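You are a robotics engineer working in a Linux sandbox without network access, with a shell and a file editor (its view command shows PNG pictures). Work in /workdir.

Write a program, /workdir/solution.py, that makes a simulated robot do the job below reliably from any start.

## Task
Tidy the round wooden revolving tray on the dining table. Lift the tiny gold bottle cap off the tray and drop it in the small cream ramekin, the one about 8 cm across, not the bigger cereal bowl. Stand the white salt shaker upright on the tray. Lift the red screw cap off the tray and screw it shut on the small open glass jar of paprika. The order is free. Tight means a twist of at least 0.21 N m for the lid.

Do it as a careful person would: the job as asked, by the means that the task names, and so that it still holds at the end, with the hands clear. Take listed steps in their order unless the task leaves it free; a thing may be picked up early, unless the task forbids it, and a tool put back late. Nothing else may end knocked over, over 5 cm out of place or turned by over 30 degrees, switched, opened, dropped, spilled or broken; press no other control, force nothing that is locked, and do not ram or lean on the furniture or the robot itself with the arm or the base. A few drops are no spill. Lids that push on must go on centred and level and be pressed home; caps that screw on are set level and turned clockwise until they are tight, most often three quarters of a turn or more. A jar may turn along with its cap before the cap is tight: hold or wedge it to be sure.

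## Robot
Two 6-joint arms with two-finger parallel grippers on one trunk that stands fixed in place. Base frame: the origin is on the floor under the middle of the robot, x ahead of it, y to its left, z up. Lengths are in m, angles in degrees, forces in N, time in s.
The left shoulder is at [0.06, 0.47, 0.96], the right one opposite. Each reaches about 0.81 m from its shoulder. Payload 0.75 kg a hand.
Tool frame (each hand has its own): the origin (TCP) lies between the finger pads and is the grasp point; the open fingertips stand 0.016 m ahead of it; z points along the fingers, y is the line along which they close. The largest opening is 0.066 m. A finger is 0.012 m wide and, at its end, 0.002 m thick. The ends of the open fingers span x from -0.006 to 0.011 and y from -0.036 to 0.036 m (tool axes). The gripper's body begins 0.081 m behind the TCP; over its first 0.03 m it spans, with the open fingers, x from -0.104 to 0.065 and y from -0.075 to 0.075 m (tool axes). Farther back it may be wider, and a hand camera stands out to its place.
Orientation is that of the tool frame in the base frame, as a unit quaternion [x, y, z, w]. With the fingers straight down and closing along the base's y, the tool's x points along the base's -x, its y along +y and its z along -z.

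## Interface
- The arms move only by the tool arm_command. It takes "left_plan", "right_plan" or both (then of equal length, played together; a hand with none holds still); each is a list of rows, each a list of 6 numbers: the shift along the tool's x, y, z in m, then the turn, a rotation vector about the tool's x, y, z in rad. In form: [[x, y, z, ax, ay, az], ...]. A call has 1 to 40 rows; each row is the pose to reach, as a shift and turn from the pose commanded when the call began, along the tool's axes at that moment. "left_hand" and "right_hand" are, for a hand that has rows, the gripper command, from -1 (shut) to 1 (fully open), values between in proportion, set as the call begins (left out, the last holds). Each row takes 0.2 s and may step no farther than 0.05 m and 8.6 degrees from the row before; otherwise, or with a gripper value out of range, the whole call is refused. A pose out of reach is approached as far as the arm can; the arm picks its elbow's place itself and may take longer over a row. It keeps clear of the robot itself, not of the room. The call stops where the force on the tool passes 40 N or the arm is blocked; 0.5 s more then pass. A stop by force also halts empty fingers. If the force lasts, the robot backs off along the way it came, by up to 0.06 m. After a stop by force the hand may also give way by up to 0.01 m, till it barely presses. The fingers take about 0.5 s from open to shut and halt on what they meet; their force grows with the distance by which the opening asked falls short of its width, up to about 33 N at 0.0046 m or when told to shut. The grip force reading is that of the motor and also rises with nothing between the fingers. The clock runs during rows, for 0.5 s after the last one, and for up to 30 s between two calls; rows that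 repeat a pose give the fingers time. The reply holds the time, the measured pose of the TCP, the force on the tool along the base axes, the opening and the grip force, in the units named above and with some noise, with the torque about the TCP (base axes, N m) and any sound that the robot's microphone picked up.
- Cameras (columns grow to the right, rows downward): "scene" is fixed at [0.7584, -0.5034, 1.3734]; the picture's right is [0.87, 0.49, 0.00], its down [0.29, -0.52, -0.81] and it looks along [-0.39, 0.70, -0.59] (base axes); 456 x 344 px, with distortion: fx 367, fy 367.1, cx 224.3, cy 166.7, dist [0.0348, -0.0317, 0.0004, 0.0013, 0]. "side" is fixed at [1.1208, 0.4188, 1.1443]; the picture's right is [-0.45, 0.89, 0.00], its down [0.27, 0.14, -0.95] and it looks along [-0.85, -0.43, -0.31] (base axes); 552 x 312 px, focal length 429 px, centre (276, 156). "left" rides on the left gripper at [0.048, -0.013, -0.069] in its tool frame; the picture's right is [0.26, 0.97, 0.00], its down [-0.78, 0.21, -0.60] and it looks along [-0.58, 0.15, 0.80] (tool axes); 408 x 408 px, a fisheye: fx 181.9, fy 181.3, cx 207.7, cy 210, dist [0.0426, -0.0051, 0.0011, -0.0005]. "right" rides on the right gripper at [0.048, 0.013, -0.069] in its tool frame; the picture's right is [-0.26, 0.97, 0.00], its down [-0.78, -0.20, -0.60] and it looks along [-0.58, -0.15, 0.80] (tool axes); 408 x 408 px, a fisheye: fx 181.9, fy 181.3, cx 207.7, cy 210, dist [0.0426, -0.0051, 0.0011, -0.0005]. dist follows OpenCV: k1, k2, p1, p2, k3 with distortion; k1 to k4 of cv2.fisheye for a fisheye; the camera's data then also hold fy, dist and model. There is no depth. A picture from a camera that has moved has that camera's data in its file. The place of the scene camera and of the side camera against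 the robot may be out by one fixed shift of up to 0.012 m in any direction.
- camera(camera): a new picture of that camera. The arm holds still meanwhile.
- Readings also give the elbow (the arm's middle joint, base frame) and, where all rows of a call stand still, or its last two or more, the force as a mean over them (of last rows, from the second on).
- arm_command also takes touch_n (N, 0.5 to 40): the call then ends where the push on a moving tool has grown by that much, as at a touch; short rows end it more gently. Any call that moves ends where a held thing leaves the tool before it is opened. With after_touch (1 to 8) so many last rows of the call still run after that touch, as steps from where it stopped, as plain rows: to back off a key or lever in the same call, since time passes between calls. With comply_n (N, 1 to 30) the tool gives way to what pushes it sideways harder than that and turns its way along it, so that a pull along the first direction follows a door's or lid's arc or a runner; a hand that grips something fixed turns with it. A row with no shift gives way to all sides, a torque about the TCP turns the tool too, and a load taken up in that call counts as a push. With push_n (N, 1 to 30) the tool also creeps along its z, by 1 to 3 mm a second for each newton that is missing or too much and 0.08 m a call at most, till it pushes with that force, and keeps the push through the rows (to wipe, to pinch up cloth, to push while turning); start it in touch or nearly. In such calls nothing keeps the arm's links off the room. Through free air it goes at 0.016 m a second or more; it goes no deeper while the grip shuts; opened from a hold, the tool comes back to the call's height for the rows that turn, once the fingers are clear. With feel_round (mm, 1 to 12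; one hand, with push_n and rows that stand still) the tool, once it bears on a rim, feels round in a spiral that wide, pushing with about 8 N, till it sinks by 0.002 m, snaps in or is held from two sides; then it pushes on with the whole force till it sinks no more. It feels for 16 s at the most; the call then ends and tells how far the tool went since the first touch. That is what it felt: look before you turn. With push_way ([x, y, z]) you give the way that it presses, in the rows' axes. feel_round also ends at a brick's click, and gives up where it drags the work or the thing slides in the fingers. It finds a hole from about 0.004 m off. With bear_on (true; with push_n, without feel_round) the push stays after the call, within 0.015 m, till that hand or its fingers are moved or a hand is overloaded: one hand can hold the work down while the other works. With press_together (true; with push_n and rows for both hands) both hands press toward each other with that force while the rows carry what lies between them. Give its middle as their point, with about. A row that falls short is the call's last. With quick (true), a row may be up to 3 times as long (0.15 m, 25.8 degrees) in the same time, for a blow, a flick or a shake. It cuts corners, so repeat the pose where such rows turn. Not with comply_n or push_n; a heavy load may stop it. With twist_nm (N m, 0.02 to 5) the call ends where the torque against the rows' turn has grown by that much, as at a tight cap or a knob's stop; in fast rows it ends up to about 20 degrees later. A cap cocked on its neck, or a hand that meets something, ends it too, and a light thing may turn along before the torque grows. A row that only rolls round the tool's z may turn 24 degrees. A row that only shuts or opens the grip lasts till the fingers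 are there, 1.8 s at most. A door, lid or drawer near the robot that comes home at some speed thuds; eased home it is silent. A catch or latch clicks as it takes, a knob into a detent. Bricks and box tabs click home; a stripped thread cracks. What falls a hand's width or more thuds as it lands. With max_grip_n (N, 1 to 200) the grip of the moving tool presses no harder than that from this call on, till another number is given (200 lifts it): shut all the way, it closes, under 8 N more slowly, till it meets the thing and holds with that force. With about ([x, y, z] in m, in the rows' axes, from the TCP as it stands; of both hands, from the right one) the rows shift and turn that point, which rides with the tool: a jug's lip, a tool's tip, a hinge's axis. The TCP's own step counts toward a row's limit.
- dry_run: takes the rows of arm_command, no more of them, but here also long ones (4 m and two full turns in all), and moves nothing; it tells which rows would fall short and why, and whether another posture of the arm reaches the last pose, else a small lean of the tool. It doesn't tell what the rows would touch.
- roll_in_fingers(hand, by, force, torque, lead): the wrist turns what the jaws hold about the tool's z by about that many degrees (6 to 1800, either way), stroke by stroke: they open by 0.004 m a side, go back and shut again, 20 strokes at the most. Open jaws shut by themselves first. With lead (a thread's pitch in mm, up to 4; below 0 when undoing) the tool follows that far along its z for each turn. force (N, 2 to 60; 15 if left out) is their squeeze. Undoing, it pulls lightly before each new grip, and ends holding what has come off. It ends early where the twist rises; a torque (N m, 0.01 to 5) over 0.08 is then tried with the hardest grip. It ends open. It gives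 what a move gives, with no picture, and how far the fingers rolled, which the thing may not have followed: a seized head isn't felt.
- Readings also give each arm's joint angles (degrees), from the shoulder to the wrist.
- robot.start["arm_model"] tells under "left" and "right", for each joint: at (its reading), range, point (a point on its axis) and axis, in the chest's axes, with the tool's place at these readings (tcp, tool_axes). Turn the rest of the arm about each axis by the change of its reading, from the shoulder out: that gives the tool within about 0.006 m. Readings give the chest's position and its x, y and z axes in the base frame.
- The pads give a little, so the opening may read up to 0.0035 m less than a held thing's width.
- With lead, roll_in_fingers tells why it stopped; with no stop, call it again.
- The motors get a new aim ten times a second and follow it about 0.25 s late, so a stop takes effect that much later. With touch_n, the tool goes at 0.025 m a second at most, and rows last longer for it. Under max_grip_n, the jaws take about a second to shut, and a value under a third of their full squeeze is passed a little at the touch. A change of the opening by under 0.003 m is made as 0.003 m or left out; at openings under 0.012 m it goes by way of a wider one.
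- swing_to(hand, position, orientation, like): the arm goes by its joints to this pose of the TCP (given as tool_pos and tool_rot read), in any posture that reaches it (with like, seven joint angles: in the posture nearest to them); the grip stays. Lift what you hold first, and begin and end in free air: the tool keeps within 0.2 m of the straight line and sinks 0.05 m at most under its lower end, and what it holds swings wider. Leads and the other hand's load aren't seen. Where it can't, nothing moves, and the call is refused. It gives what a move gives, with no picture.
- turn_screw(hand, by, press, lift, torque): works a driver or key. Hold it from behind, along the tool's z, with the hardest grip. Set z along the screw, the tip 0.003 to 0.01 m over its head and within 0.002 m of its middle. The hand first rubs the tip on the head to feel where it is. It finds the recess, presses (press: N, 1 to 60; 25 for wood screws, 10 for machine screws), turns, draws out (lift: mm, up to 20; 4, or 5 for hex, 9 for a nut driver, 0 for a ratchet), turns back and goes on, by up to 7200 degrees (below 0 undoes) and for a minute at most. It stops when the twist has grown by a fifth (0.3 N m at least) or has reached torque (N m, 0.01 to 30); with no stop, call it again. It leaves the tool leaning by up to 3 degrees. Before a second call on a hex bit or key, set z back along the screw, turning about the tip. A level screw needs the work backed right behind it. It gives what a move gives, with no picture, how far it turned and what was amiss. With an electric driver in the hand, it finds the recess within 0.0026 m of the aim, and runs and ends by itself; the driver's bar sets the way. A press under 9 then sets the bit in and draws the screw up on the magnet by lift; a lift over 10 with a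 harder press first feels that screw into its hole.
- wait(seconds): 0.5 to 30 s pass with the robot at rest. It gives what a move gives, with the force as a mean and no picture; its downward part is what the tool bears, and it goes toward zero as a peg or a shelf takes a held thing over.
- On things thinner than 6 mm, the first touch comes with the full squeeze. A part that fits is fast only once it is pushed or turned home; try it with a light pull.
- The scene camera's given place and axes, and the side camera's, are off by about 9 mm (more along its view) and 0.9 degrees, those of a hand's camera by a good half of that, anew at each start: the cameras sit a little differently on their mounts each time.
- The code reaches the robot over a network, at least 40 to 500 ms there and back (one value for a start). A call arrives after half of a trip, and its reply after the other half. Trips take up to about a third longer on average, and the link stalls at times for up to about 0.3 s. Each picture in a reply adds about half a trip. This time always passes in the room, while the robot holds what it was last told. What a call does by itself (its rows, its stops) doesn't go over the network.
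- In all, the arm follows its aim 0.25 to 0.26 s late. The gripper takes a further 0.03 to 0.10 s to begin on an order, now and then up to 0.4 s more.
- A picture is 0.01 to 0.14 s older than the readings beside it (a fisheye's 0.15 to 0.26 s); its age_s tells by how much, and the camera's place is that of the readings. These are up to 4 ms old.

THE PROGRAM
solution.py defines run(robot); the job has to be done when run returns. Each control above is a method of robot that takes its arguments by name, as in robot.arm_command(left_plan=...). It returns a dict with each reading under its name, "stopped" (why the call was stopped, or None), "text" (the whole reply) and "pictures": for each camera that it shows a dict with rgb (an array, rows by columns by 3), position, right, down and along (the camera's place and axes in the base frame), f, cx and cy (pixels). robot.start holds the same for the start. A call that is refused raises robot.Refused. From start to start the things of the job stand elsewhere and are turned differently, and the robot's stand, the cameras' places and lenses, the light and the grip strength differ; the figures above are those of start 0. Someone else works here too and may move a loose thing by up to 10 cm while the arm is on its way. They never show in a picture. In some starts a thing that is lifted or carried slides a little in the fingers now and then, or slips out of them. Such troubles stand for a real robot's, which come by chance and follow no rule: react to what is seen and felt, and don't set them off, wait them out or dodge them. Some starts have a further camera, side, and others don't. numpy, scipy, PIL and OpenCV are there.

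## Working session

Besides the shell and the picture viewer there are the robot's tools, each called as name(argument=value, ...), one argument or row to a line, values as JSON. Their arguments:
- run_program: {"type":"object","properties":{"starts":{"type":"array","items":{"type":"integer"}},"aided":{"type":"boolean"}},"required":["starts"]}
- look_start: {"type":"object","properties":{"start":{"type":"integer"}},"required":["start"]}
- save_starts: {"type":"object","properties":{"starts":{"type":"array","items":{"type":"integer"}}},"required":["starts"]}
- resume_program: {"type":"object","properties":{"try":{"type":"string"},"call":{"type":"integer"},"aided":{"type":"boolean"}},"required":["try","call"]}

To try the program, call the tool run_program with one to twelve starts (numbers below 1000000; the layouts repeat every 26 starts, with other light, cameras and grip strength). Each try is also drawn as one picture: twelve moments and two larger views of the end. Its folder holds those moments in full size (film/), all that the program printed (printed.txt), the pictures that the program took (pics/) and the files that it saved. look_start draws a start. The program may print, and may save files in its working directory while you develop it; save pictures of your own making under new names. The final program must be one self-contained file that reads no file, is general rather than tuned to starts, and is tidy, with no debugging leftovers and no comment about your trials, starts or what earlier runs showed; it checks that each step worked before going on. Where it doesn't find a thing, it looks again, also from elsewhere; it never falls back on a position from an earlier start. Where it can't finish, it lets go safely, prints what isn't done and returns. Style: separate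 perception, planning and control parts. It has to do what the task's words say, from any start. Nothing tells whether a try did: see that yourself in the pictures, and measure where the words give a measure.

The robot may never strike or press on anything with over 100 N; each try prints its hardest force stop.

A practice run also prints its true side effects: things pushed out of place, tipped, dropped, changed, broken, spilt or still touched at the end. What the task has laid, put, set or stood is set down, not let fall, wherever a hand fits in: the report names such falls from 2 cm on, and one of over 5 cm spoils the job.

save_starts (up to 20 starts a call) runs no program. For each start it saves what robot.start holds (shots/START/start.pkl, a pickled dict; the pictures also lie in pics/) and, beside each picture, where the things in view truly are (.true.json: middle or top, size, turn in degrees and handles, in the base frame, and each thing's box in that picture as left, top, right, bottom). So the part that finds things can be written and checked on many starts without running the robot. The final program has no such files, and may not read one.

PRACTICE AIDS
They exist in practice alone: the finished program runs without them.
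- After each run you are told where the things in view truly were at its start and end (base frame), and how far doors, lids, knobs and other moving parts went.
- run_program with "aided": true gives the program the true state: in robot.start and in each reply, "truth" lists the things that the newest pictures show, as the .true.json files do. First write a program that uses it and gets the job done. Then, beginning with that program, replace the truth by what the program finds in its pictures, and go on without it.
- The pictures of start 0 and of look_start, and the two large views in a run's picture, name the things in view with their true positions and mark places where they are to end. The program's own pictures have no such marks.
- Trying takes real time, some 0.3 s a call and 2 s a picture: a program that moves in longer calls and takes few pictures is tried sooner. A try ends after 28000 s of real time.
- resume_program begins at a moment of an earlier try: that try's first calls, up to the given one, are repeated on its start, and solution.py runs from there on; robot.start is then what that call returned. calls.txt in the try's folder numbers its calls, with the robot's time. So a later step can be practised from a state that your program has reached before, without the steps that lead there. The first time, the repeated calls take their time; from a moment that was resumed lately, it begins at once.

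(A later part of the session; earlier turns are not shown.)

```bash
cd /workdir/dev; wc -l src/*; cat src/a_head.py src/b_geom.py src/c_cam.py
```

```text
   25 src/a_head.py
  126 src/b_geom.py
  170 src/c_cam.py
  177 src/d_find.py
  386 src/e_plan.py
  264 src/f_ctrl.py
  463 src/g_job.py
 1611 total
"""Tidy the revolving tray: bottle cap into the ramekin, red cap onto the jar, salt shaker onto the tray.

Lengths are in metres and angles in radians. Poses are 4 x 4 matrices in the table frame: the
robot's base frame, raised so that the table top is z = 0.
"""
import itertools
from typing import Callable, NamedTuple

import cv2
import numpy as np
from scipy.spatial.transform import Rotation

SIDES = ("left", "right")
UP = np.array([0.0, 0.0, 1.0])
DEG = np.pi / 180


class Trouble(Exception):
    """A step could not be done."""


class ForceStop(Trouble):
    """The robot stopped a move because of the force that it read."""


# ======================================================================================
# Geometry
# ======================================================================================

def unit(v):
    return v / np.maximum(np.linalg.norm(v, axis=-1, keepdims=True), 1e-12)


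def wrap(angle):
    return (angle + np.pi) % (2 * np.pi) - np.pi


def turn(rotvec):
    return cv2.Rodrigues(np.asarray(rotvec, float))[0]


def rotvec_of(matrix):
    return Rotation.from_matrix(matrix).as_rotvec()


def make_pose(position, rotation=np.eye(3)):
    pose = np.eye(4)
    pose[:3, :3], pose[:3, 3] = rotation, position
    return pose


def inverse(pose):
    return make_pose(-pose[:3, :3].T @ pose[:3, 3], pose[:3, :3].T)


def carry(pose, points):
    return np.asarray(points, float) @ pose[:3, :3].T + pose[:3, 3]


def raised(pose, height):
    return make_pose(height * UP) @ pose


def apart(first, second):
    """The distance between points as seen from above."""
    return np.linalg.norm(np.asarray(first)[..., :2] - np.asarray(second)[..., :2], axis=-1)


def heading(origin, point):
    """The direction from origin to point as seen from above."""
    return np.arctan2(point[1] - origin[1], point[0] - origin[0])


def spokes(angles):
    return np.stack([np.cos(angles), np.sin(angles), np.zeros_like(angles)], -1)


def circle(middle, radius):
    """Points on a level circle."""
    return middle + radius * spokes(np.linspace(0, 2 * np.pi, 12 + int(radius * 800), endpoint=False))


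def swivel(pivot, rotvec):
    """The motion that turns by rotvec about the point pivot."""
    rotation = turn(rotvec)
    return make_pose(pivot - rotation @ pivot, rotation)


def between(start, end):
    """The shift and rotation vector, along the table frame's axes, from one pose to another."""
    return np.r_[end[:3, 3] - start[:3, 3], rotvec_of(end[:3, :3] @ start[:3, :3].T)]


def nudged(pose, step):
    return make_pose(pose[:3, 3] + step[:3], turn(step[3:]) @ pose[:3, :3])


def from_axes(axes):
    """The rotation nearest to three rounded axes."""
    u, _, vt = np.linalg.svd(np.array(axes, float).T)
    return u @ vt


class Chain:
    """The kinematics of one arm, in the base frame."""

    def __init__(self, model, chest):
        real = [i for i, axis in enumerate(model["axis"]) if any(axis)]
        self.index = real
        self.rest = np.array(model["at"])[real] * DEG
        self.limits = np.array(model["range"])[real] * DEG
        self.points = np.array(model["point"])[real] + chest
        self.axes = unit(np.array(model["axis"])[real])
        self.tool = make_pose(np.array(model["tcp"]) + chest, from_axes(model["tool_axes"]))
        self.shoulder = self.points[1]
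        self.hand_length = np.linalg.norm(self.tool[:3, 3] - self.points[4])
        self.upper_arm, self.forearm = np.linalg.norm(np.diff(self.points[[1, 2, 4]], axis=0), axis=1)

    def forward(self, angles):
        """The tool's pose, the joints' places and the joints' axes."""
        motion, points, axes = np.eye(4), [], []
        for point, axis, angle in zip(self.points, self.axes, angles - self.rest):
            points.append(carry(motion, point))
            axes.append(motion[:3, :3] @ axis)
            motion = motion @ swivel(point, axis * angle)
        return motion @ self.tool, np.array(points), np.array(axes)

    def slopes(self, angles):
        """The tool's pose, and how it shifts and turns with each joint."""
        tool, points, axes = self.forward(angles)
        return tool, np.vstack([np.cross(axes, tool[:3, 3] - points).T, axes.T])

    def solve(self, pose, angles):
        """The joint angles near the given ones that bring the tool to pose."""
        for _ in range(40):
            tool, slopes = self.slopes(angles)
            error = between(tool, pose)
            if np.abs(error).max() < 1e-5:
                break
            step = np.linalg.solve(slopes.T @ slopes + 1e-5 * np.eye(6), slopes.T @ error)
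            angles = angles + step / max(1.0, np.abs(step).max() / 0.3)
        return angles

    def blend(self, pose, angles):
        """The joint angles that best agree with a rounded reading of the pose and of the angles."""
        tool, slopes = self.slopes(angles)
        weight = np.repeat([1 / 0.0001, 1 / (0.07 * DEG)], 3) ** 2
        normal = slopes.T @ (slopes * weight[:, None]) + np.eye(6) / (0.035 * DEG) ** 2
        return angles + np.linalg.solve(normal, slopes.T @ (weight * between(tool, pose)))


# ======================================================================================
# Perception: cameras and calibration
# ======================================================================================

class View:
    """A picture with its camera's lens and place."""

    FINGER_TIP = np.array([(x, y, 0.018) for x in (-0.004, 0.005) for y in (-0.002, 0.005)])
    FINGER_ROOT = np.array([(x, y, -0.055) for x in (-0.026, 0.025) for y in (-0.001, 0.04)])

    def __init__(self, picture):
        self.rgb = np.ascontiguousarray(picture["rgb"])
        self.pose = make_pose(picture["position"], from_axes([picture[k] for k in ("right", "down", "along")]))
        self.focal = np.array([picture["f"], picture.get("fy", picture["f"])], float)
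        self.centre = np.array([picture["cx"], picture["cy"]], float)
        self.fisheye = picture.get("model") == "fisheye"
        self.dist = np.array(picture.get("dist", np.zeros(5)), float)
        self.clear = np.ones(self.rgb.shape[:2], np.uint8)    # 1 where the hand hides nothing

    @property
    def eye(self):
        return self.pose[:3, 3]

    def _bend(self, angle):
        return 1 + sum(k * angle ** (2 * i + 2) for i, k in enumerate(self.dist))

    def project(self, points):
        local = (np.asarray(points, float) - self.eye) @ self.pose[:3, :3]
        if self.fisheye:
            radius = np.hypot(local[..., 0], local[..., 1]) + 1e-12
            angle = np.minimum(np.arctan2(radius, local[..., 2]), 1.6)
            flat = local[..., :2] * (angle * self._bend(angle) / radius)[..., None]
        else:
            k1, k2, p1, p2, k3 = self.dist
            x, y = np.moveaxis(np.clip(local[..., :2] / np.maximum(local[..., 2:], 1e-6), -1.2, 1.2), -1, 0)
            r2 = x * x + y * y
            gain = 1 + r2 * (k1 + r2 * (k2 + r2 * k3))
            flat = np.stack([x * gain + 2 * p1 * x * y + p2 * (r2 + 2 * x * x),
                             y * gain + p1 * (r2 + 2 * y * y) + 2 * p2 * x * y], -1)
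        return flat * self.focal + self.centre

    def bearings(self, pixels):
        """Unit rays through the pixels of a hand camera, along the camera's own axes."""
        flat = (np.asarray(pixels, float) - self.centre) / self.focal
        angle = bent = np.linalg.norm(flat, axis=-1, keepdims=True) + 1e-12
        for _ in range(8):
            angle = bent / self._bend(angle)
        return np.concatenate([flat * np.sin(angle) / bent, np.cos(angle)], -1)

    def hide_hand(self, tool, gap):
        """Blanks out a hand camera's dark border, its own hand and a small thing between the fingers."""
        rays = self.bearings(np.moveaxis(np.indices(self.clear.shape)[::-1], 0, -1))
        self.clear[(rays[..., 2] < 0.47) | (rays @ self.pose[:3, :3].T @ tool[:3, 2] < 0.25)] = 0
        share = np.linspace(0, 1, 30)[:, None, None]
        finger = (1 - share) * self.FINGER_TIP + share * self.FINGER_ROOT + (0, gap / 2, 0)
        pieces = [piece * (1, mirror, 1) for piece in np.hstack([finger[:-1], finger[1:]]) for mirror in (1, -1)]
        if gap < 0.045:
            pieces.append(np.vstack([circle(height * UP, gap / 2 + 0.003) for height in (gap - 0.042, 0.018)]))
        for piece in pieces:
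            corners = np.round(self.project(carry(tool, piece))).astype(np.int32)
            cv2.fillConvexPoly(self.clear, cv2.convexHull(corners), 0)

    def sample(self, points):
        """The colours seen at a grid of points, and whether each is in clear view."""
        columns, rows = np.moveaxis(self.project(points).astype(np.float32), -1, 0)
        return (cv2.remap(self.rgb, columns, rows, cv2.INTER_LINEAR),
                cv2.remap(self.clear, columns, rows, cv2.INTER_NEAREST).astype(np.float32))


class Calibration:
    """What the readings get wrong: each joint's zero, each hand camera's mount, the table's height.

    Features matched between the hand cameras' pictures must be seen along rays that meet, and
    those on the table top must meet in one level plane.
    """

    SPREAD = np.r_[np.tile([2 * DEG] * 6 + [0.004] * 3 + [0.35 * DEG] * 3, 2), 0.01]
    USUAL_TABLE_HEIGHT = 0.75

    def __init__(self, chains):
        self.chains = chains
        self.values = np.zeros(len(self.SPREAD))
        self.height_errors = dict.fromkeys(SIDES, 0.0)    # what each hand has found by touch

    def _of(self, side):
        return self.values[12 * SIDES.index(side):][:12]

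    def to_table(self, side):
        return make_pose(-(self.USUAL_TABLE_HEIGHT + self.values[-1] + self.height_errors[side]) * UP)

    def felt(self, side, error):
        """Takes in that a hand, at a touch, was reckoned too high by error."""
        self.height_errors[side] = np.clip(self.height_errors[side] + error, -0.012, 0.012)

    def zeros(self, side):
        return self._of(side)[:6]

    def tool_pose(self, side, angles):
        return self.to_table(side) @ self.chains[side].forward(angles + self.zeros(side))[0]

    def camera_pose(self, side, angles, read_pose):
        mount = inverse(self.chains[side].forward(angles)[0]) @ read_pose
        return self.tool_pose(side, angles) @ nudged(mount, self._of(side)[6:])

    def fit(self, shots):
        """Fits to shots, a list of (side, joint angles, view as read); gives the agreeing matches' count."""
        features = [self._features(view) for _, _, view in shots]
        for gate, scales in ((0.2, (0.06, 0.04, 0.02, 0.01, 0.006, 0.004, 0.003)), (0.02, (0.003,) + (0.002,) * 5)):
            matches = self._match(features, self._poses(shots), gate)
            for scale in scales:
                self._improve(shots, matches, scale, with_table=gate < 0.1)
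        return int((np.abs(self._misfit(shots, matches)[0]) < 0.004).sum())

    def _poses(self, shots):
        return np.array([self.camera_pose(side, angles, view.pose) for side, angles, view in shots])

    @staticmethod
    def _features(view):
        lit = (cv2.medianBlur(view.rgb.max(2), 9) > 60).astype(np.uint8)
        sift = cv2.SIFT_create(1200, contrastThreshold=0.008, edgeThreshold=8, enable_precise_upscale=True)
        points, looks = sift.detectAndCompute(cv2.cvtColor(view.rgb, cv2.COLOR_RGB2GRAY),
                                              cv2.erode(lit, np.ones((7, 7), np.uint8)))
        if len(points) < 2:
            return np.zeros((0, 3)), np.zeros((0, 128))
        return view.bearings([p.pt for p in points]), np.sqrt(looks / looks.sum(1, keepdims=True))

    @staticmethod
    def _match(features, poses, gate):
        found = [np.zeros((0, 8))]
        for i, j in itertools.combinations(range(len(poses)), 2):
            (rays_i, looks_i), (rays_j, looks_j) = features[i], features[j]
            if not (len(rays_i) and len(rays_j)):
                continue
            planes = unit(np.cross(rays_i @ poses[i, :3, :3].T, poses[j, :3, 3] - poses[i, :3, 3]))
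            unlike = np.sqrt(np.maximum(0, 2 - 2 * looks_i @ looks_j.T))
            unlike[np.abs(planes @ poses[j, :3, :3] @ rays_j.T) > gate] = 9
            best, second = np.partition(unlike, 1, axis=1)[:, :2].T
            mate = unlike.argmin(1)
            keep = (best < 0.8 * second) & (best < 0.45) & (unlike.argmin(0)[mate] == np.arange(len(mate)))
            keep &= np.linalg.norm(rays_i - rays_j[mate], axis=1) > 0.02    # else it rides with the hand
            found.append(np.c_[np.tile([i, j], (keep.sum(), 1)), rays_i[keep], rays_j[mate[keep]]])
        return np.vstack(found)

    def _misfit(self, shots, matches):
        """For each match, as angles: by how much its rays miss each other, and miss on the table top."""
        poses = self._poses(shots)
        first, second = poses[matches[:, 0].astype(int)], poses[matches[:, 1].astype(int)]
        u = np.einsum("nij,nj->ni", first[:, :3, :3], matches[:, 2:5])
        v = np.einsum("nij,nj->ni", second[:, :3, :3], matches[:, 5:8])
        base = second[:, :3, 3] - first[:, :3, 3]
        across_u, across_v = np.cross(base, u), np.cross(base, v)
        miss = (across_u * v).sum(1) / np.sqrt((across_u ** 2 + across_v ** 2).sum(1) + 1e-12)
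        on_table = u * (first[:, 2, 3] / np.maximum(-u[:, 2], 1e-3))[:, None]
        along = (np.cross(unit(on_table - base), v) * unit(across_u)).sum(1) / 2
        return miss, np.where((u[:, 2] < -0.5) & (v[:, 2] < -0.5), along, 1.0)

    def _improve(self, shots, matches, scale, with_table):
        misfit = np.concatenate(self._misfit(shots, matches))
        weight = 1 / (1 + (misfit / scale) ** 2) ** 2
        weight[len(matches):] *= weight[:len(matches)] * with_table
        weight /= (3 * scale) ** 2
        slopes = np.zeros((len(misfit), len(self.values)))
        for k in range(len(self.values)):
            self.values[k] += 1e-6
            slopes[:, k] = (np.concatenate(self._misfit(shots, matches)) - misfit) / 1e-6
            self.values[k] -= 1e-6
        normal = slopes.T @ (slopes * weight[:, None]) + np.diag(self.SPREAD ** -2)
        self.values -= np.linalg.solve(normal, slopes.T @ (weight * misfit) + self.values / self.SPREAD ** 2)
```

```bash
cd /workdir/dev; cat src/d_find.py
```

```text
# ======================================================================================
# Perception: finding the things
# ======================================================================================

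def ramp(value, nothing, full):
    return np.clip((value - nothing) / (full - nothing), 0, 1)


def hue_and_chroma(rgb):
    """Hue from 0 (red) to 1 (yellow), and chroma from 0 (grey) to 1, for warm colours."""
    red, green, blue = np.moveaxis(rgb.astype(np.float32), -1, 0)
    return (green - blue) / np.maximum(red - blue, 1), (red - blue) / np.maximum(red, 1)


def red(rgb):
    hue, chroma = hue_and_chroma(rgb)
    return ramp(hue, 0.36, 0.26) * ramp(chroma, 0.08, 0.18)


def glossy_red(rgb):
    return np.maximum(red(rgb), 0.75 * ramp(rgb.min(-1), 190.0, 220.0))


def pale(rgb):
    return ramp(np.abs(hue_and_chroma(rgb)[1]), 0.42, 0.28) * ramp(rgb.max(-1), 80.0, 130.0)


def glossy_gold(rgb):
    hue, chroma = hue_and_chroma(rgb)
    return np.maximum(ramp(hue, 0.25, 0.55), ramp(chroma, 0.2, 0.1)) * ramp(rgb.max(-1), 50.0, 80.0)


def wooden(rgb):
    hue, chroma = hue_and_chroma(rgb)
    return ramp(np.abs(hue - 0.5), 0.25, 0.15) * ramp(chroma, 0.25, 0.4)


class Shape(NamedTuple):
    """A round thing, and how it is known from above: by a circular edge and by a coloured patch."""

    name: str
    radius: float
    height: float
    edge: tuple         # height and radius
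    patch: tuple        # height and radius
    tint: Callable
    convincing: float   # the least score that counts as seeing it in a single picture


TRAY = Shape("tray", 0.165, 0.040, (0.027, 0.155), (0.027, 0.14), wooden, 0.25)
CAP = Shape("bottle cap", 0.0145, 0.006, (0.005, 0.0138), (0.006, 0.010), glossy_gold, 0.45)
LID = Shape("red cap", 0.0195, 0.018, (0.017, 0.019), (0.018, 0.015), glossy_red, 0.45)
RAMEKIN = Shape("ramekin", 0.042, 0.041, (0.040, 0.041), (0.038, 0.034), pale, 0.42)
SHAKER = Shape("salt shaker", 0.021, 0.082, (0.069, 0.0155), (0.072, 0.011), pale, 0.5)
JAR = Shape("jar", 0.0215, 0.1005, (0.099, 0.0165), (0.050, 0.012), red, 0.24)
CAPPED_JAR = Shape("capped jar", 0.0215, 0.106, (0.105, 0.019), (0.106, 0.016), glossy_red, 0.45)
TRAY_FLOOR = 0.027


def edge_directions(rgb):
    """The edges of a picture as complex numbers: the angle is twice the normal's, the size up to 1."""
    lab = cv2.GaussianBlur(cv2.cvtColor(rgb, cv2.COLOR_RGB2Lab) * np.float32([0.6, 1.5, 1.5]), (0, 0), 0.9)
    slope = (cv2.Sobel(lab, -1, 0, 1) + 1j * cv2.Sobel(lab, -1, 1, 0)) / 8
    return (slope ** 2).sum(-1) / ((np.abs(slope) ** 2).sum(-1) + 3.0 ** 2)


def level_grid(middle, half, step):
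    """Points in the level plane through middle, up to half away along x and along y."""
    xs, ys = (c + step * np.arange(-round(h / step), round(h / step) + 1) for c, h in zip(middle, half))
    return np.stack(np.meshgrid(xs, ys, middle[2], indexing="ij"), -1)[:, :, 0]


def score_places(shape, views, middle, half, step):
    """A grid of places for the thing's foot, and how well its edge and patch show at each, up to 1."""
    count = int(shape.edge[1] / step) + 4
    offsets = step * (np.arange(-count, count + 1)[:, None] + 1j * np.arange(-count, count + 1))
    ring = np.exp(-0.5 * ((np.abs(offsets) - shape.edge[1]) / (0.5 * step + 0.0002)) ** 2)
    ring, radial = ring / ring.sum(), np.exp(2j * np.angle(offsets))
    disc = (np.abs(offsets) <= shape.patch[1]) / (np.abs(offsets) <= shape.patch[1]).sum()
    grid = level_grid(middle, np.add(half, count * step), step)
    fit, tint, weights = np.zeros((3,) + grid.shape[:2])
    for view in views:
        rgb, clear = view.sample(grid + shape.edge[0] * UP)
        clear = cv2.erode(clear, np.ones((3, 3)))
        edges, edge_seen = edge_directions(rgb) * clear, cv2.filter2D(clear, -1, ring)
        rgb, clear = view.sample(grid + shape.patch[0] * UP)
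        patch_seen = cv2.filter2D(clear, -1, disc)
        sight = view.eye - grid - shape.edge[0] * UP
        weight = (ramp(edge_seen, 0.4, 0.9) * ramp(patch_seen, 0.2, 0.7)
                  * ramp(unit(sight)[..., 2], 0.45, 0.8) / (sight ** 2).sum(-1))
        fit += weight / np.maximum(edge_seen, 0.4) * (cv2.filter2D(edges.real, -1, ring * radial.real)
                                                      + cv2.filter2D(edges.imag, -1, ring * radial.imag))
        tint += weight / np.maximum(patch_seen, 0.2) * cv2.filter2D(shape.tint(rgb) * clear, -1, disc)
        weights += weight
    inner = (slice(count, -count),) * 2
    return grid[inner], (np.maximum(fit, 0) * tint ** 2 / (weights + 1.0) ** 3)[inner]


def red_edge(view, points, outward, reach):
    """How far along outward from each point a red thing ends, and how sharply."""
    along = np.arange(-reach, reach, 0.0001)
    rgb = view.sample(points[:, None] + along[:, None] * outward[:, None])[0]
    fall = -np.gradient(cv2.GaussianBlur(rgb @ np.array([1.0, -2.0, 1.0]), (0, 0), 3, sigmaY=0.1), axis=1)
    return along[fall.argmax(1)], np.maximum(fall.max(1), 1e-6)


def robust_fit(slopes, values, weights, prior=0.0):
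    """Least squares that pays little heed to values which are off by over a few tenths of a millimetre."""
    solution = np.zeros(slopes.shape[1])
    for scale in (0.004, 0.002, 0.001, 0.0005, 0.0003):
        weighted = slopes.T * weights / (1 + ((values - slopes @ solution) / scale) ** 2)
        solution = np.linalg.solve(weighted @ slopes + np.diag(prior + np.full(len(solution), 1e-6)), weighted @ values)
    return solution, np.mean(np.abs(values - slopes @ solution) < 0.0005)


def jar_axis(view, place):
    """The jar's place, from the disc of paprika that shows through its mouth from straight above."""
    outward, middle, radius = spokes(np.arange(0, 360, 5) * DEG), place + 0.07 * UP, 0.0142
    for reach in (0.005, 0.002):
        offsets, sharpness = red_edge(view, middle + radius * outward, outward, reach)
        change, agreement = robust_fit(np.c_[outward[:, :2], np.ones(len(outward))], offsets, sharpness)
        middle, radius = middle + (*change[:2], 0), radius + change[2]
    return middle - 0.07 * UP if agreement > 0.6 else None


def fit_lid(view, lid, points, tangents, reaches):
    """Shifts the red cap's pose until points of its outline, given in its own frame, lie on red edges."""
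    for reach in reaches:
        normals = unit(np.cross(tangents, points - carry(inverse(lid), view.eye)))
        normals *= np.sign((normals * (points - LID.height / 2 * UP)).sum(1, keepdims=True))
        offsets, sharpness = red_edge(view, carry(lid, points), normals @ lid[:3, :3].T, reach)
        shift, agreement = robust_fit(normals, offsets, sharpness / sharpness.mean(), prior=np.array([0, 0, 0.15]))
        lid = lid @ make_pose(shift)
    return lid if agreement > 0.6 else None


def lid_from_above(view, lid):
    """The pose of the held red cap's foot, from its near lower edge and its far upper edge."""
    fan = spokes(heading((0, 0), carry(inverse(lid), view.eye)) + np.arange(-54, 55, 3) * DEG)
    points = np.vstack([LID.radius * fan, 0.017 * UP - 0.0188 * fan])
    return fit_lid(view, lid, points, np.cross(UP, points), (0.007, 0.0025, 0.0012))


def lid_from_beside(view, lid):
    """The pose of the foot of the red cap on the jar, from its near upper edge and its two flanks."""
    eye = carry(inverse(lid), view.eye)
    near, aside = heading((0, 0), eye), np.arccos(LID.radius / np.hypot(*eye[:2]))
    top = 0.0174 * UP + 0.0191 * spokes(near + np.arange(-50, 51, 5) * DEG)
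    flanks = [height * UP + LID.radius * spokes(near + way * aside)
              for way in (1, -1) for height in np.arange(0.004, 0.0141, 0.0005)]
    tangents = np.vstack([np.cross(UP, top), np.tile(UP, (len(flanks), 1))])
    return fit_lid(view, lid, np.vstack([top, flanks]), tangents, (0.012, 0.005, 0.002))


def table_margin(views, grid, tray):
    """How many cells within the table top each point of a level grid lies; the top has the tray's colour."""
    chromas = []
    for view in views:
        rgb, clear = view.sample(grid)
        counts = (clear > 0) & (unit(view.eye - grid)[..., 2] > 0.6) & (rgb.max(-1) > 70)
        chromas.append(np.ma.masked_array(hue_and_chroma(rgb)[1], ~counts))
    chroma = np.ma.median(np.ma.array(chromas), axis=0).filled(0)
    top = (chroma > 0.8 * np.median(chroma[apart(grid, tray) < TRAY.radius])).astype(np.uint8)
    top = cv2.morphologyEx(top, cv2.MORPH_CLOSE, np.ones((5, 5)))
    cv2.drawContours(top, cv2.findContours(top, cv2.RETR_EXTERNAL, cv2.CHAIN_APPROX_SIMPLE)[0], -1, 1, cv2.FILLED)
    return cv2.distanceTransform(top, cv2.DIST_L2, 5)


def gold_share(view, ramekin):
    """How much of what shows through the ramekin's mouth is gold rather than cream."""
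    grid = level_grid(ramekin + RAMEKIN.height * UP, (0.04, 0.04), 0.0007)
    rgb, clear = view.sample(grid)
    inside = (apart(grid, ramekin) < 0.033) & (clear > 0)
    chroma = hue_and_chroma(rgb)[1][inside]
    return np.mean(chroma > np.median(chroma) + 0.2) if inside.any() else 0.0
```

```bash
cd /workdir/dev; cat src/e_plan.py
```

```text
# ======================================================================================
# Planning
# ======================================================================================

EASY_REACH, FULL_REACH = 0.577, 0.585    # from shoulder to wrist, for fine work and on the way
LEAST_BEND = 15 * DEG                    # a straighter wrist may flip over
FINGERTIPS = 0.016
FULL_GAP, HOLD_GAP, SCREW_GAP = 0.066, 0.06, 0.054


def hand_pose(arm, point, tilt=0.0, yaw=0.0, lean=0.0):
    """The tool at point, fingers down, then tilted away from the shoulder, leant aside and turned by yaw."""
    facing = turn((heading(arm.shoulder, point) + yaw) * UP)
    return make_pose(point, facing @ turn([lean, 0, 0]) @ turn([0, np.pi - tilt, 0]))


def stance(arm, pose):
    """The tool's heading and distance from the shoulder, its height, tilt, yaw and lean."""
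    point = pose[:3, 3]
    towards = heading(arm.shoulder, point)
    yaw, lean, pitch = Rotation.from_matrix(turn(-towards * UP) @ pose[:3, :3] @ turn([0, np.pi, 0])).as_euler("ZXY")
    return np.array([towards, apart(point, arm.shoulder), point[2], -pitch, yaw, lean])


def wrist_from_shoulder(arm, pose):
    return pose[:3, 3] - arm.chain.hand_length * pose[:3, 2] - arm.shoulder


def wrist_bends(arm, pose):
    """How far the hand is bent from the forearm's line: downward, and to the left."""
    out, fingers, chain = wrist_from_shoulder(arm, pose), pose[:3, 2], arm.chain
    length, ahead = np.linalg.norm(out), unit(out * (1, 1, 0))
    at_wrist = np.arccos(min((length ** 2 + chain.forearm ** 2 - chain.upper_arm ** 2) / (2 * length * chain.forearm), 1))
    return (np.arctan2(-fingers[2], fingers @ ahead) - at_wrist + np.arcsin(out[2] / length),
            np.arcsin(fingers @ np.cross(UP, ahead)))


def easy(arm, pose, spare=0.0):
    return np.linalg.norm(wrist_from_shoulder(arm, pose)) < EASY_REACH - spare


def within_reach(arm, pose):
    """The pose, drawn toward the shoulder as far as the arm's length asks for."""
    out = wrist_from_shoulder(arm, pose)
    excess = np.hypot(*out[:2]) - np.sqrt(max(FULL_REACH ** 2 - out[2] ** 2, 0))
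    return make_pose(-max(excess, 0) * unit(out * (1, 1, 0))) @ pose


def backed(arm, pose, distance):
    """The pose, drawn back along the fingers and upward."""
    return within_reach(arm, make_pose(distance * unit(0.6 * UP - pose[:3, 2])) @ pose)


def lookout(arm, pose, height):
    """A pose above the given one from which the hand's camera looks well down."""
    _, _, _, tilt, yaw, _ = stance(arm, pose)
    return within_reach(arm, hand_pose(arm, pose[:3, 3] + height * UP, min(tilt, 42 * DEG), yaw))


def line(start, end, step):
    """Poses from start to end along a straight line, at most step apart."""
    whole = between(start, end)
    count = int(max(np.linalg.norm(whole[:3]) / step, np.linalg.norm(whole[3:]) / (7.5 * DEG))) + 1
    return [nudged(start, whole * (k + 1) / count) for k in range(count)]


def arc(arm, start, end, step=0.04):
    """Poses from start to end along an arc round the shoulder, which keeps the way within reach."""
    first, last = stance(arm, start), stance(arm, end)
    change = last - first
    length = np.linalg.norm(change[:3] * (max(first[1], last[1]), 1, 1))
    count = int(max(length / step, np.linalg.norm(change[3:] + (0, change[0], 0)) / (8 * DEG))) + 1
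    return [within_reach(arm, hand_pose(arm, arm.shoulder * (1, 1, 0) + distance * spokes(towards) + z * UP, *angles))
            for towards, distance, z, *angles in np.linspace(first, last, count + 1)[1:]]


def tilts_to(most):
    return np.arange(0, most + 1, 3) * DEG


def yaws_at(tilt):
    """The turns of the hand about the vertical that the wrist allows at a tilt."""
    most = int(max(150 - 2.2 * tilt / DEG, 40) / 10)
    return np.arange(-most, most + 1) * 10 * DEG


# Where the left hand takes its first pictures: x, y, z, tilt, yaw, lean. The right hand mirrors it.
SURVEY = ((0.30, 0.28, 0.27, 0, 0, 0), (0.34, 0.16, 0.22, 0, -50, 0), (0.42, 0.17, 0.26, -10, 35, 7),
          (0.53, 0.24, 0.24, 0, -15, 0), (0.58, 0.30, 0.27, 2, -80, 12), (0.52, 0.38, 0.30, 10, -35, -15),
          (0.42, 0.34, 0.33, -15, 20, 18), (0.31, 0.40, 0.30, 0, -70, 0), (0.31, 0.47, 0.33, 0, 0, 0))


def survey_pose(arm, stop):
    x, y, z, tilt, yaw, lean = stop
    mirror = 1 if arm.side == "left" else -1
    return hand_pose(arm, np.array([x, mirror * y, z]), tilt * DEG, mirror * yaw * DEG, mirror * lean * DEG)


def hand_boxes(arm, gap):
    """The hand as boxes in the tool frame, each by its low and its high corner; the first four are the fingertips."""
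    finger = np.array([[(-0.007, 0, 0.004), (0.008, 0.006, FINGERTIPS)], [(-0.013, 0, -0.012), (0.013, 0.014, 0.004)],
                       [(-0.020, 0, -0.030), (0.020, 0.020, -0.012)], [(-0.026, 0, -0.078), (0.026, 0.025, -0.030)]])
    fingers = [(box + (0, gap / 2, 0)) * (1, mirror, 1) for box in finger for mirror in (1, -1)]
    body = [[(-0.022, -0.076, -0.105), (0.020, 0.076, -0.078)], [(-0.035, -0.035, -0.220), (0.030, 0.035, -0.080)],
            [(-0.104, -0.022, -0.135), (-0.06, 0.022, -0.095)], [(-0.114, -0.022, -0.135), (0.000, 0.022, -0.108)]]
    camera = np.array([(0.028, 0.002, -0.090), (0.063, 0.025, -0.068)]) * (1, -1 if arm.side == "left" else 1, 1)
    return np.sort(fingers + body + [camera], axis=1)


def hand_points(arm):
    """Points all over a hand, where it is now."""
    points = [list(itertools.product(*np.linspace(low, high, 5).T)) for low, high in hand_boxes(arm, arm.gap)]
    return carry(arm.pose, np.vstack(points))


def hand_room(arm, poses, gap, points):
    """For each pose, how far the hand stays from the points."""
    poses = np.array(poses)
    local = (points - poses[:, None, :3, 3]) @ poses[:, :3, :3]
    return np.min([np.linalg.norm(local - np.clip(local, *box), axis=-1).min(1) for box in hand_boxes(arm, gap)], axis=0)


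class Bite(NamedTuple):
    """How a thing is gripped."""

    height: float   # above its foot
    ahead: float    # of the TCP
    look: float     # from how far above the grip the hand takes its last look


BITES = {CAP: Bite(0.003, 0.013, 0.04), LID: Bite(0.008, 0.008, 0.04),
         CAPPED_JAR: Bite(0.066, 0.0, 0.09), SHAKER: Bite(0.058, 0.002, 0.11)}


def grip_pose(arm, shape, place, tilt, yaw):
    return hand_pose(arm, place + BITES[shape].height * UP, tilt, yaw) @ make_pose(-BITES[shape].ahead * UP)


def screwing_pose(arm, jar, yaw):
    """The pose in which the fingertips stand either side of the red cap on the jar."""
    return hand_pose(arm, jar + (CAPPED_JAR.height - 0.013 + FINGERTIPS) * UP, 0, yaw)


def screwing_stroke(arm, jar, holder):
    """The first and last yaw of a long clockwise roll over the jar that keeps clear of the holding hand."""
    yaws = np.arange(160, -161, -10) * DEG
    points = hand_points(holder)
    room = hand_room(arm, [screwing_pose(arm, jar, yaw) for yaw in yaws], SCREW_GAP, points[points[:, 2] > 0.12])
    first, last = max(itertools.combinations(range(len(yaws)), 2),
                      key=lambda ends: np.sqrt(ends[1] - ends[0]) * (min(room[ends[0]:ends[1] + 1].min(), 0.02) - 0.005))
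    return yaws[first], yaws[last]


class Load(NamedTuple):
    """A thing in the hand."""

    shape: Shape
    origin: np.ndarray   # where it stood
    tilt: float          # the hand's tilt at which it is upright
    bends: tuple         # how the wrist was bent when it was taken
    hang: float          # how far its foot lies below the TCP
    foot: np.ndarray     # its foot's pose in the tool frame


class Choice(NamedTuple):
    """A pose for an arm, with what else the plan has settled."""

    cost: float
    arm: object
    pose: np.ndarray
    detail: object = None


def cheapest(choices):
    return min((choice for choice in choices if choice), key=lambda choice: choice.cost, default=None)


def tight_spot(room):
    """The cost of having little room, in the measure of degrees of tilt."""
    return np.where(room > 0.001, 3000 * np.maximum(0.012 - room, 0), np.inf)


class Scene:
    """Where the things stand, and where that leaves room for a hand."""

    MIDDLE, HALF = np.array([0.52, -0.05, 0.0]), (0.36, 0.6)    # the part of the table that the arms can reach
    PLANK_FRONT, PLANK_TOP = 0.178, 0.085                       # what the arms stand on
    HOLD_HEIGHT, HOLD_TILT = 0.067, 85 * DEG                    # how the second hand takes the jar

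    def __init__(self):
        self.places = {}
        self.standing_room = np.zeros((0, 3))    # places on the table top, well away from its edges
        self.plank = np.array([(self.PLANK_FRONT, y, self.PLANK_TOP - below)
                               for y in np.arange(-0.6, 0.6, 0.01) for below in (0, 0.025)])

    def ground(self, points):
        return TRAY_FLOOR * (apart(points, self.places[TRAY]) < TRAY.radius)

    def best_place(self, shape, views, middle, half, step):
        """The likeliest free place for a thing, on the table or on the tray, and its score."""
        best, tray = (None, 0.0), self.places.get(TRAY)
        areas = [(middle * (1, 1, 0), half)]
        if shape is not TRAY:
            areas.append((tray + TRAY_FLOOR * UP, (TRAY.radius,) * 2))
        for centre, extent in areas:
            grid, scores = score_places(shape, views, centre, extent, step)
            scores[(np.abs(grid - middle)[..., :2] > half).any(-1)] = 0
            if shape is not TRAY:
                inside = apart(grid, tray) < TRAY.edge[1] - shape.edge[1] + 0.005
                scores[~inside if centre[2] else apart(grid, tray) < TRAY.radius] = 0
                for other in set(self.places) - {shape, TRAY}:
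                    scores[apart(grid, self.places[other]) < other.radius] = 0
            if scores.max() > best[1]:
                best = grid.reshape(-1, 3)[scores.argmax()], scores.max()
        return best

    # ---- room and ways ----

    def _obstacles(self, arm, without):
        points = [circle(self.places[TRAY] + TRAY.height * UP, radius) for radius in (TRAY.edge[1], TRAY.radius)]
        for shape in set(self.places) - {TRAY, without}:
            points += [circle(self.places[shape] + share * shape.height * UP, shape.radius) for share in (0.6, 1.0)]
        points += [circle(arm.shoulder + z * UP, 0.06) for z in (-0.08, -0.04, 0.0, 0.04)]
        return np.vstack(points + [self.plank])

    def room(self, arm, poses, gap=FULL_GAP, without=None, load=None):
        """For each pose, how far the hand and its load stay from all else; the fingertips may meet the ground."""
        poses, points = np.array(poses), self._obstacles(arm, without)
        points = points[apart(points, poses[:, None, :3, 3]).min(0) < 0.25]
        corners = np.array([corner for box in hand_boxes(arm, gap)[4:] for corner in itertools.product(*box.T)])
        corners = corners @ poses[:, :3, :3].transpose(0, 2, 1) + poses[:, None, :3, 3]
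        rooms = [(corners[..., 2] - self.ground(corners)).min(1)]
        if len(points):
            rooms.append(hand_room(arm, poses, gap, points))
        if len(points) and load:
            offsets = points - poses[:, None, :3, 3]
            beside = np.linalg.norm(offsets[..., :2], axis=-1) - load.shape.radius
            rooms.append(np.maximum(beside, -offsets[..., 2] - load.hang).min(1))
        if load:
            rooms.append(poses[:, 2, 3] - load.hang - self.ground(poses[:, :3, 3]))
        return np.min(rooms, axis=0)

    def route(self, arm, goal):
        """The lowest clear way to goal, as a rise and an arc that ends at goal or above it."""
        start = arm.pose
        lowest = max(min(start[2, 3], goal[2, 3]), TRAY.height + FINGERTIPS)
        for height in np.arange(lowest, max(lowest, 0.25) + 0.01, 0.01):
            top, over = (within_reach(arm, raised(pose, max(height - pose[2, 3], 0))) for pose in (start, goal))
            if self.room(arm, [top] + arc(arm, top, over, 0.01), arm.gap, load=arm.load).min() > 0.014:
                break
        return top, over

    # ---- grips ----

    def grip(self, arm, shape, place, tilt, gap=FULL_GAP, sideways=False):
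        """The best pose with this tilt for taking or leaving a thing at place, with the wrist bent down or sideways."""
        poses = {yaw: grip_pose(arm, shape, place, tilt, yaw) for yaw in yaws_at(tilt)}
        poses = {yaw: pose for yaw, pose in poses.items()
                 if easy(arm, pose) and wrist_bends(arm, pose)[sideways] > LEAST_BEND}
        if not poses:
            return None
        room = np.min([self.room(arm, [backed(arm, pose, distance) for pose in poses.values()], gap, shape)
                       for distance in (0.0, 0.04)], axis=0)
        costs = (tilt + 0.05 * np.abs(list(poses))) / DEG + 10 * sideways + tight_spot(room)
        return cheapest(Choice(cost, arm, pose) for cost, pose in zip(costs, poses.values()) if np.isfinite(cost))

    def transfer(self, arm, shape, place, goals, most_tilt):
        """The best grip from which a thing can be left upright at one of goals, the detail; earlier goals are better."""
        choices = []
        for tilt, sideways in itertools.product(tilts_to(most_tilt), (False, True)):
            if choices and tilt / DEG > cheapest(choices).cost:
                break
            take = self.grip(arm, shape, place, tilt, sideways=sideways)
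            for rank, goal in enumerate(goals if take else ()):
                leave = self.grip(arm, shape, goal, tilt, sideways=sideways)
                if leave:
                    choices.append(take._replace(cost=take.cost + leave.cost - tilt / DEG + 5 * rank, detail=goal))
        return cheapest(choices)

    def leave(self, arm, place):
        """The best pose for leaving the held thing upright at place, with the wrist still bent as it was."""
        load = arm.load
        return cheapest(self.grip(arm, load.shape, place, load.tilt, sideways=sideways)
                        for sideways in (False, True) if load.bends[sideways] > 0.8 * LEAST_BEND)

    def drop(self, arm):
        """The best pose for letting the bottle cap go in the ramekin's mouth."""
        choices = []
        for tilt, height in itertools.product(tilts_to(75)[::2], np.arange(0.025, 0.08, 0.008)):
            for sideways in (False, True):
                if not choices or tilt / DEG + 800 * height < cheapest(choices).cost:
                    choice = self.grip(arm, CAP, self.places[RAMEKIN] + height * UP, tilt, 0.04, sideways)
                    choices += [choice._replace(cost=choice.cost + 800 * height)] if choice else []
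        return cheapest(choices)

    def overlook(self, arm, place, seat):
        """A pose much like seat, but with the hand's camera straight above the jar at place."""
        towards = hand_pose(arm, place)[:3, :3]
        rotations = [seat[:3, :3]] + [towards @ turn([0, -tilt, 0]) @ turn(roll * DEG * UP)
                                      for tilt in tilts_to(45) for roll in range(-120, 121, 30)]
        choices = []
        for rotation in rotations:
            pose = make_pose(place + (JAR.height + 0.105) * UP - rotation @ arm.eye, rotation)
            if easy(arm, pose) and -0.1 < -rotation[2, 0] < 0.22 and self.room(arm, [pose], arm.gap)[0] > 0.008:
                choices.append(Choice(np.linalg.norm(between(seat, pose)[3:]), arm, pose))
        return cheapest(choices)

    # ---- the jar ----

    def jar_room(self, spots):
        """How far the jar would stand from all else at each of spots."""
        gaps = [apart(spots, place) - shape.radius for shape, place in self.places.items() if shape is not CAPPED_JAR]
        return np.min(gaps + [spots[:, 0] - self.PLANK_FRONT], axis=0) - JAR.radius

    def jar_way(self, start, end):
        """The roomiest way for the jar from start to end, round the tray, if it has room enough."""
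        tray, length = self.places[TRAY], apart(start, end)
        share = np.linspace(0, 1, int(length / 0.008) + 2)
        towards = spokes(heading(tray, start) + share * wrap(heading(tray, end) - heading(tray, start)))
        distance = apart(tray, start) + share * (apart(tray, end) - apart(tray, start))
        ways = [tray + towards * (distance + bulge * length * np.sin(np.pi * share))[:, None]
                for bulge in (0, 0.07, -0.07, 0.15, -0.15)]
        near_ends = np.maximum(0.012 - 0.3 * length * np.minimum(share, 1 - share), 0)
        rooms = [min((self.jar_room(way) + near_ends).min(), 0.018) for way in ways]
        return ways[np.argmax(rooms)] if max(rooms) > 0.007 else None

    def shift(self, arm, start, end):
        """The best grip for moving the jar from start to end without turning it."""
        way, choices = self.jar_way(start, end), []
        for tilt in tilts_to(39) if way is not None else ():
            if choices and tilt / DEG > cheapest(choices).cost:
                break
            for yaw in yaws_at(tilt)[np.abs(yaws_at(tilt)) < 95 * DEG]:
                take = grip_pose(arm, CAPPED_JAR, start, tilt, yaw)
                poses = [make_pose(point - start) @ take for point in way]
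                if all(easy(arm, pose) and wrist_bends(arm, pose)[0] > LEAST_BEND for pose in poses):
                    room = self.room(arm, poses, without=CAPPED_JAR).min()
                    choices.append(Choice((tilt + 0.05 * abs(yaw)) / DEG + tight_spot(room + 0.004), arm, take))
        return cheapest(choice for choice in choices if np.isfinite(choice.cost))

    def hold(self, arm, jar, spare):
        """The best pose for holding the jar from the side while it stands on the table."""
        yaws = np.arange(-50, 51, 5) * DEG
        poses = {yaw: hand_pose(arm, jar + self.HOLD_HEIGHT * UP, self.HOLD_TILT, yaw) for yaw in yaws}
        poses = {yaw: pose for yaw, pose in poses.items() if easy(arm, pose, spare)}
        if not poses:
            return None
        ways = [[backed(arm, pose, distance) for pose in poses.values()] for distance in (0.0, 0.03, 0.06)]
        room = np.min([self.room(arm, way, HOLD_GAP, CAPPED_JAR) for way in ways], axis=0)
        error = arm.reading_error(next(iter(poses.values())))
        room = np.minimum(room, hand_room(arm, ways[0], HOLD_GAP, self.plank - error) - spare)
        costs = 0.1 * np.abs(list(poses)) / DEG + tight_spot(room)
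        return cheapest(Choice(cost, arm, pose) for cost, pose in zip(costs, poses.values()) if np.isfinite(cost))

    def station(self, arms, patience):
        """The best hold of the jar that lets the other hand screw from straight above.

        The detail is the place to which the jar must first be moved, if any; patience is the cost of moving it at all.
        """
        jar, best = self.places[CAPPED_JAR], None
        spots = self.standing_room[self.jar_room(self.standing_room) > 0.012]
        for spot in [None] + sorted(spots, key=lambda spot: apart(spot, jar)):
            place, spare, cost = (jar, 0.0, 0.0) if spot is None else (spot, 0.004, patience + 100 * apart(spot, jar))
            if best and cost > best.cost:
                break
            for arm, holder in itertools.permutations(arms):
                hold = easy(arm, raised(screwing_pose(arm, place, 0), 0.01), spare) and self.hold(holder, place, spare)
                if hold and not (best and cost + hold.cost > best.cost):
                    if spot is None or any(self.shift(mover, jar, spot) for mover in arms):
                        best = hold._replace(cost=cost + hold.cost, detail=spot)
        return best

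    # ---- the revolving tray ----

    def tray_stroke(self, arm, angle):
        """The poses in which the shut fingertips, pressed on the tray, take it round anticlockwise by angle."""
        tray = self.places[TRAY] + TRAY_FLOOR * UP
        riders = [place for shape, place in self.places.items() if shape is not TRAY and place[2] > 0]
        for tilt, first in itertools.product(tilts_to(33), np.arange(0, 360, 10) * DEG):
            tips = tray + 0.09 * spokes(first + np.linspace(0, angle, int(abs(angle) / (8 * DEG)) + 2))
            poses = [hand_pose(arm, tip, tilt) @ make_pose(-FINGERTIPS * UP) for tip in tips]
            if all(easy(arm, pose) for pose in poses) and all(apart(tips[0], place) > 0.05 for place in riders):
                return Choice(tilt / DEG, arm, poses[0], poses[1:])
        return None
```

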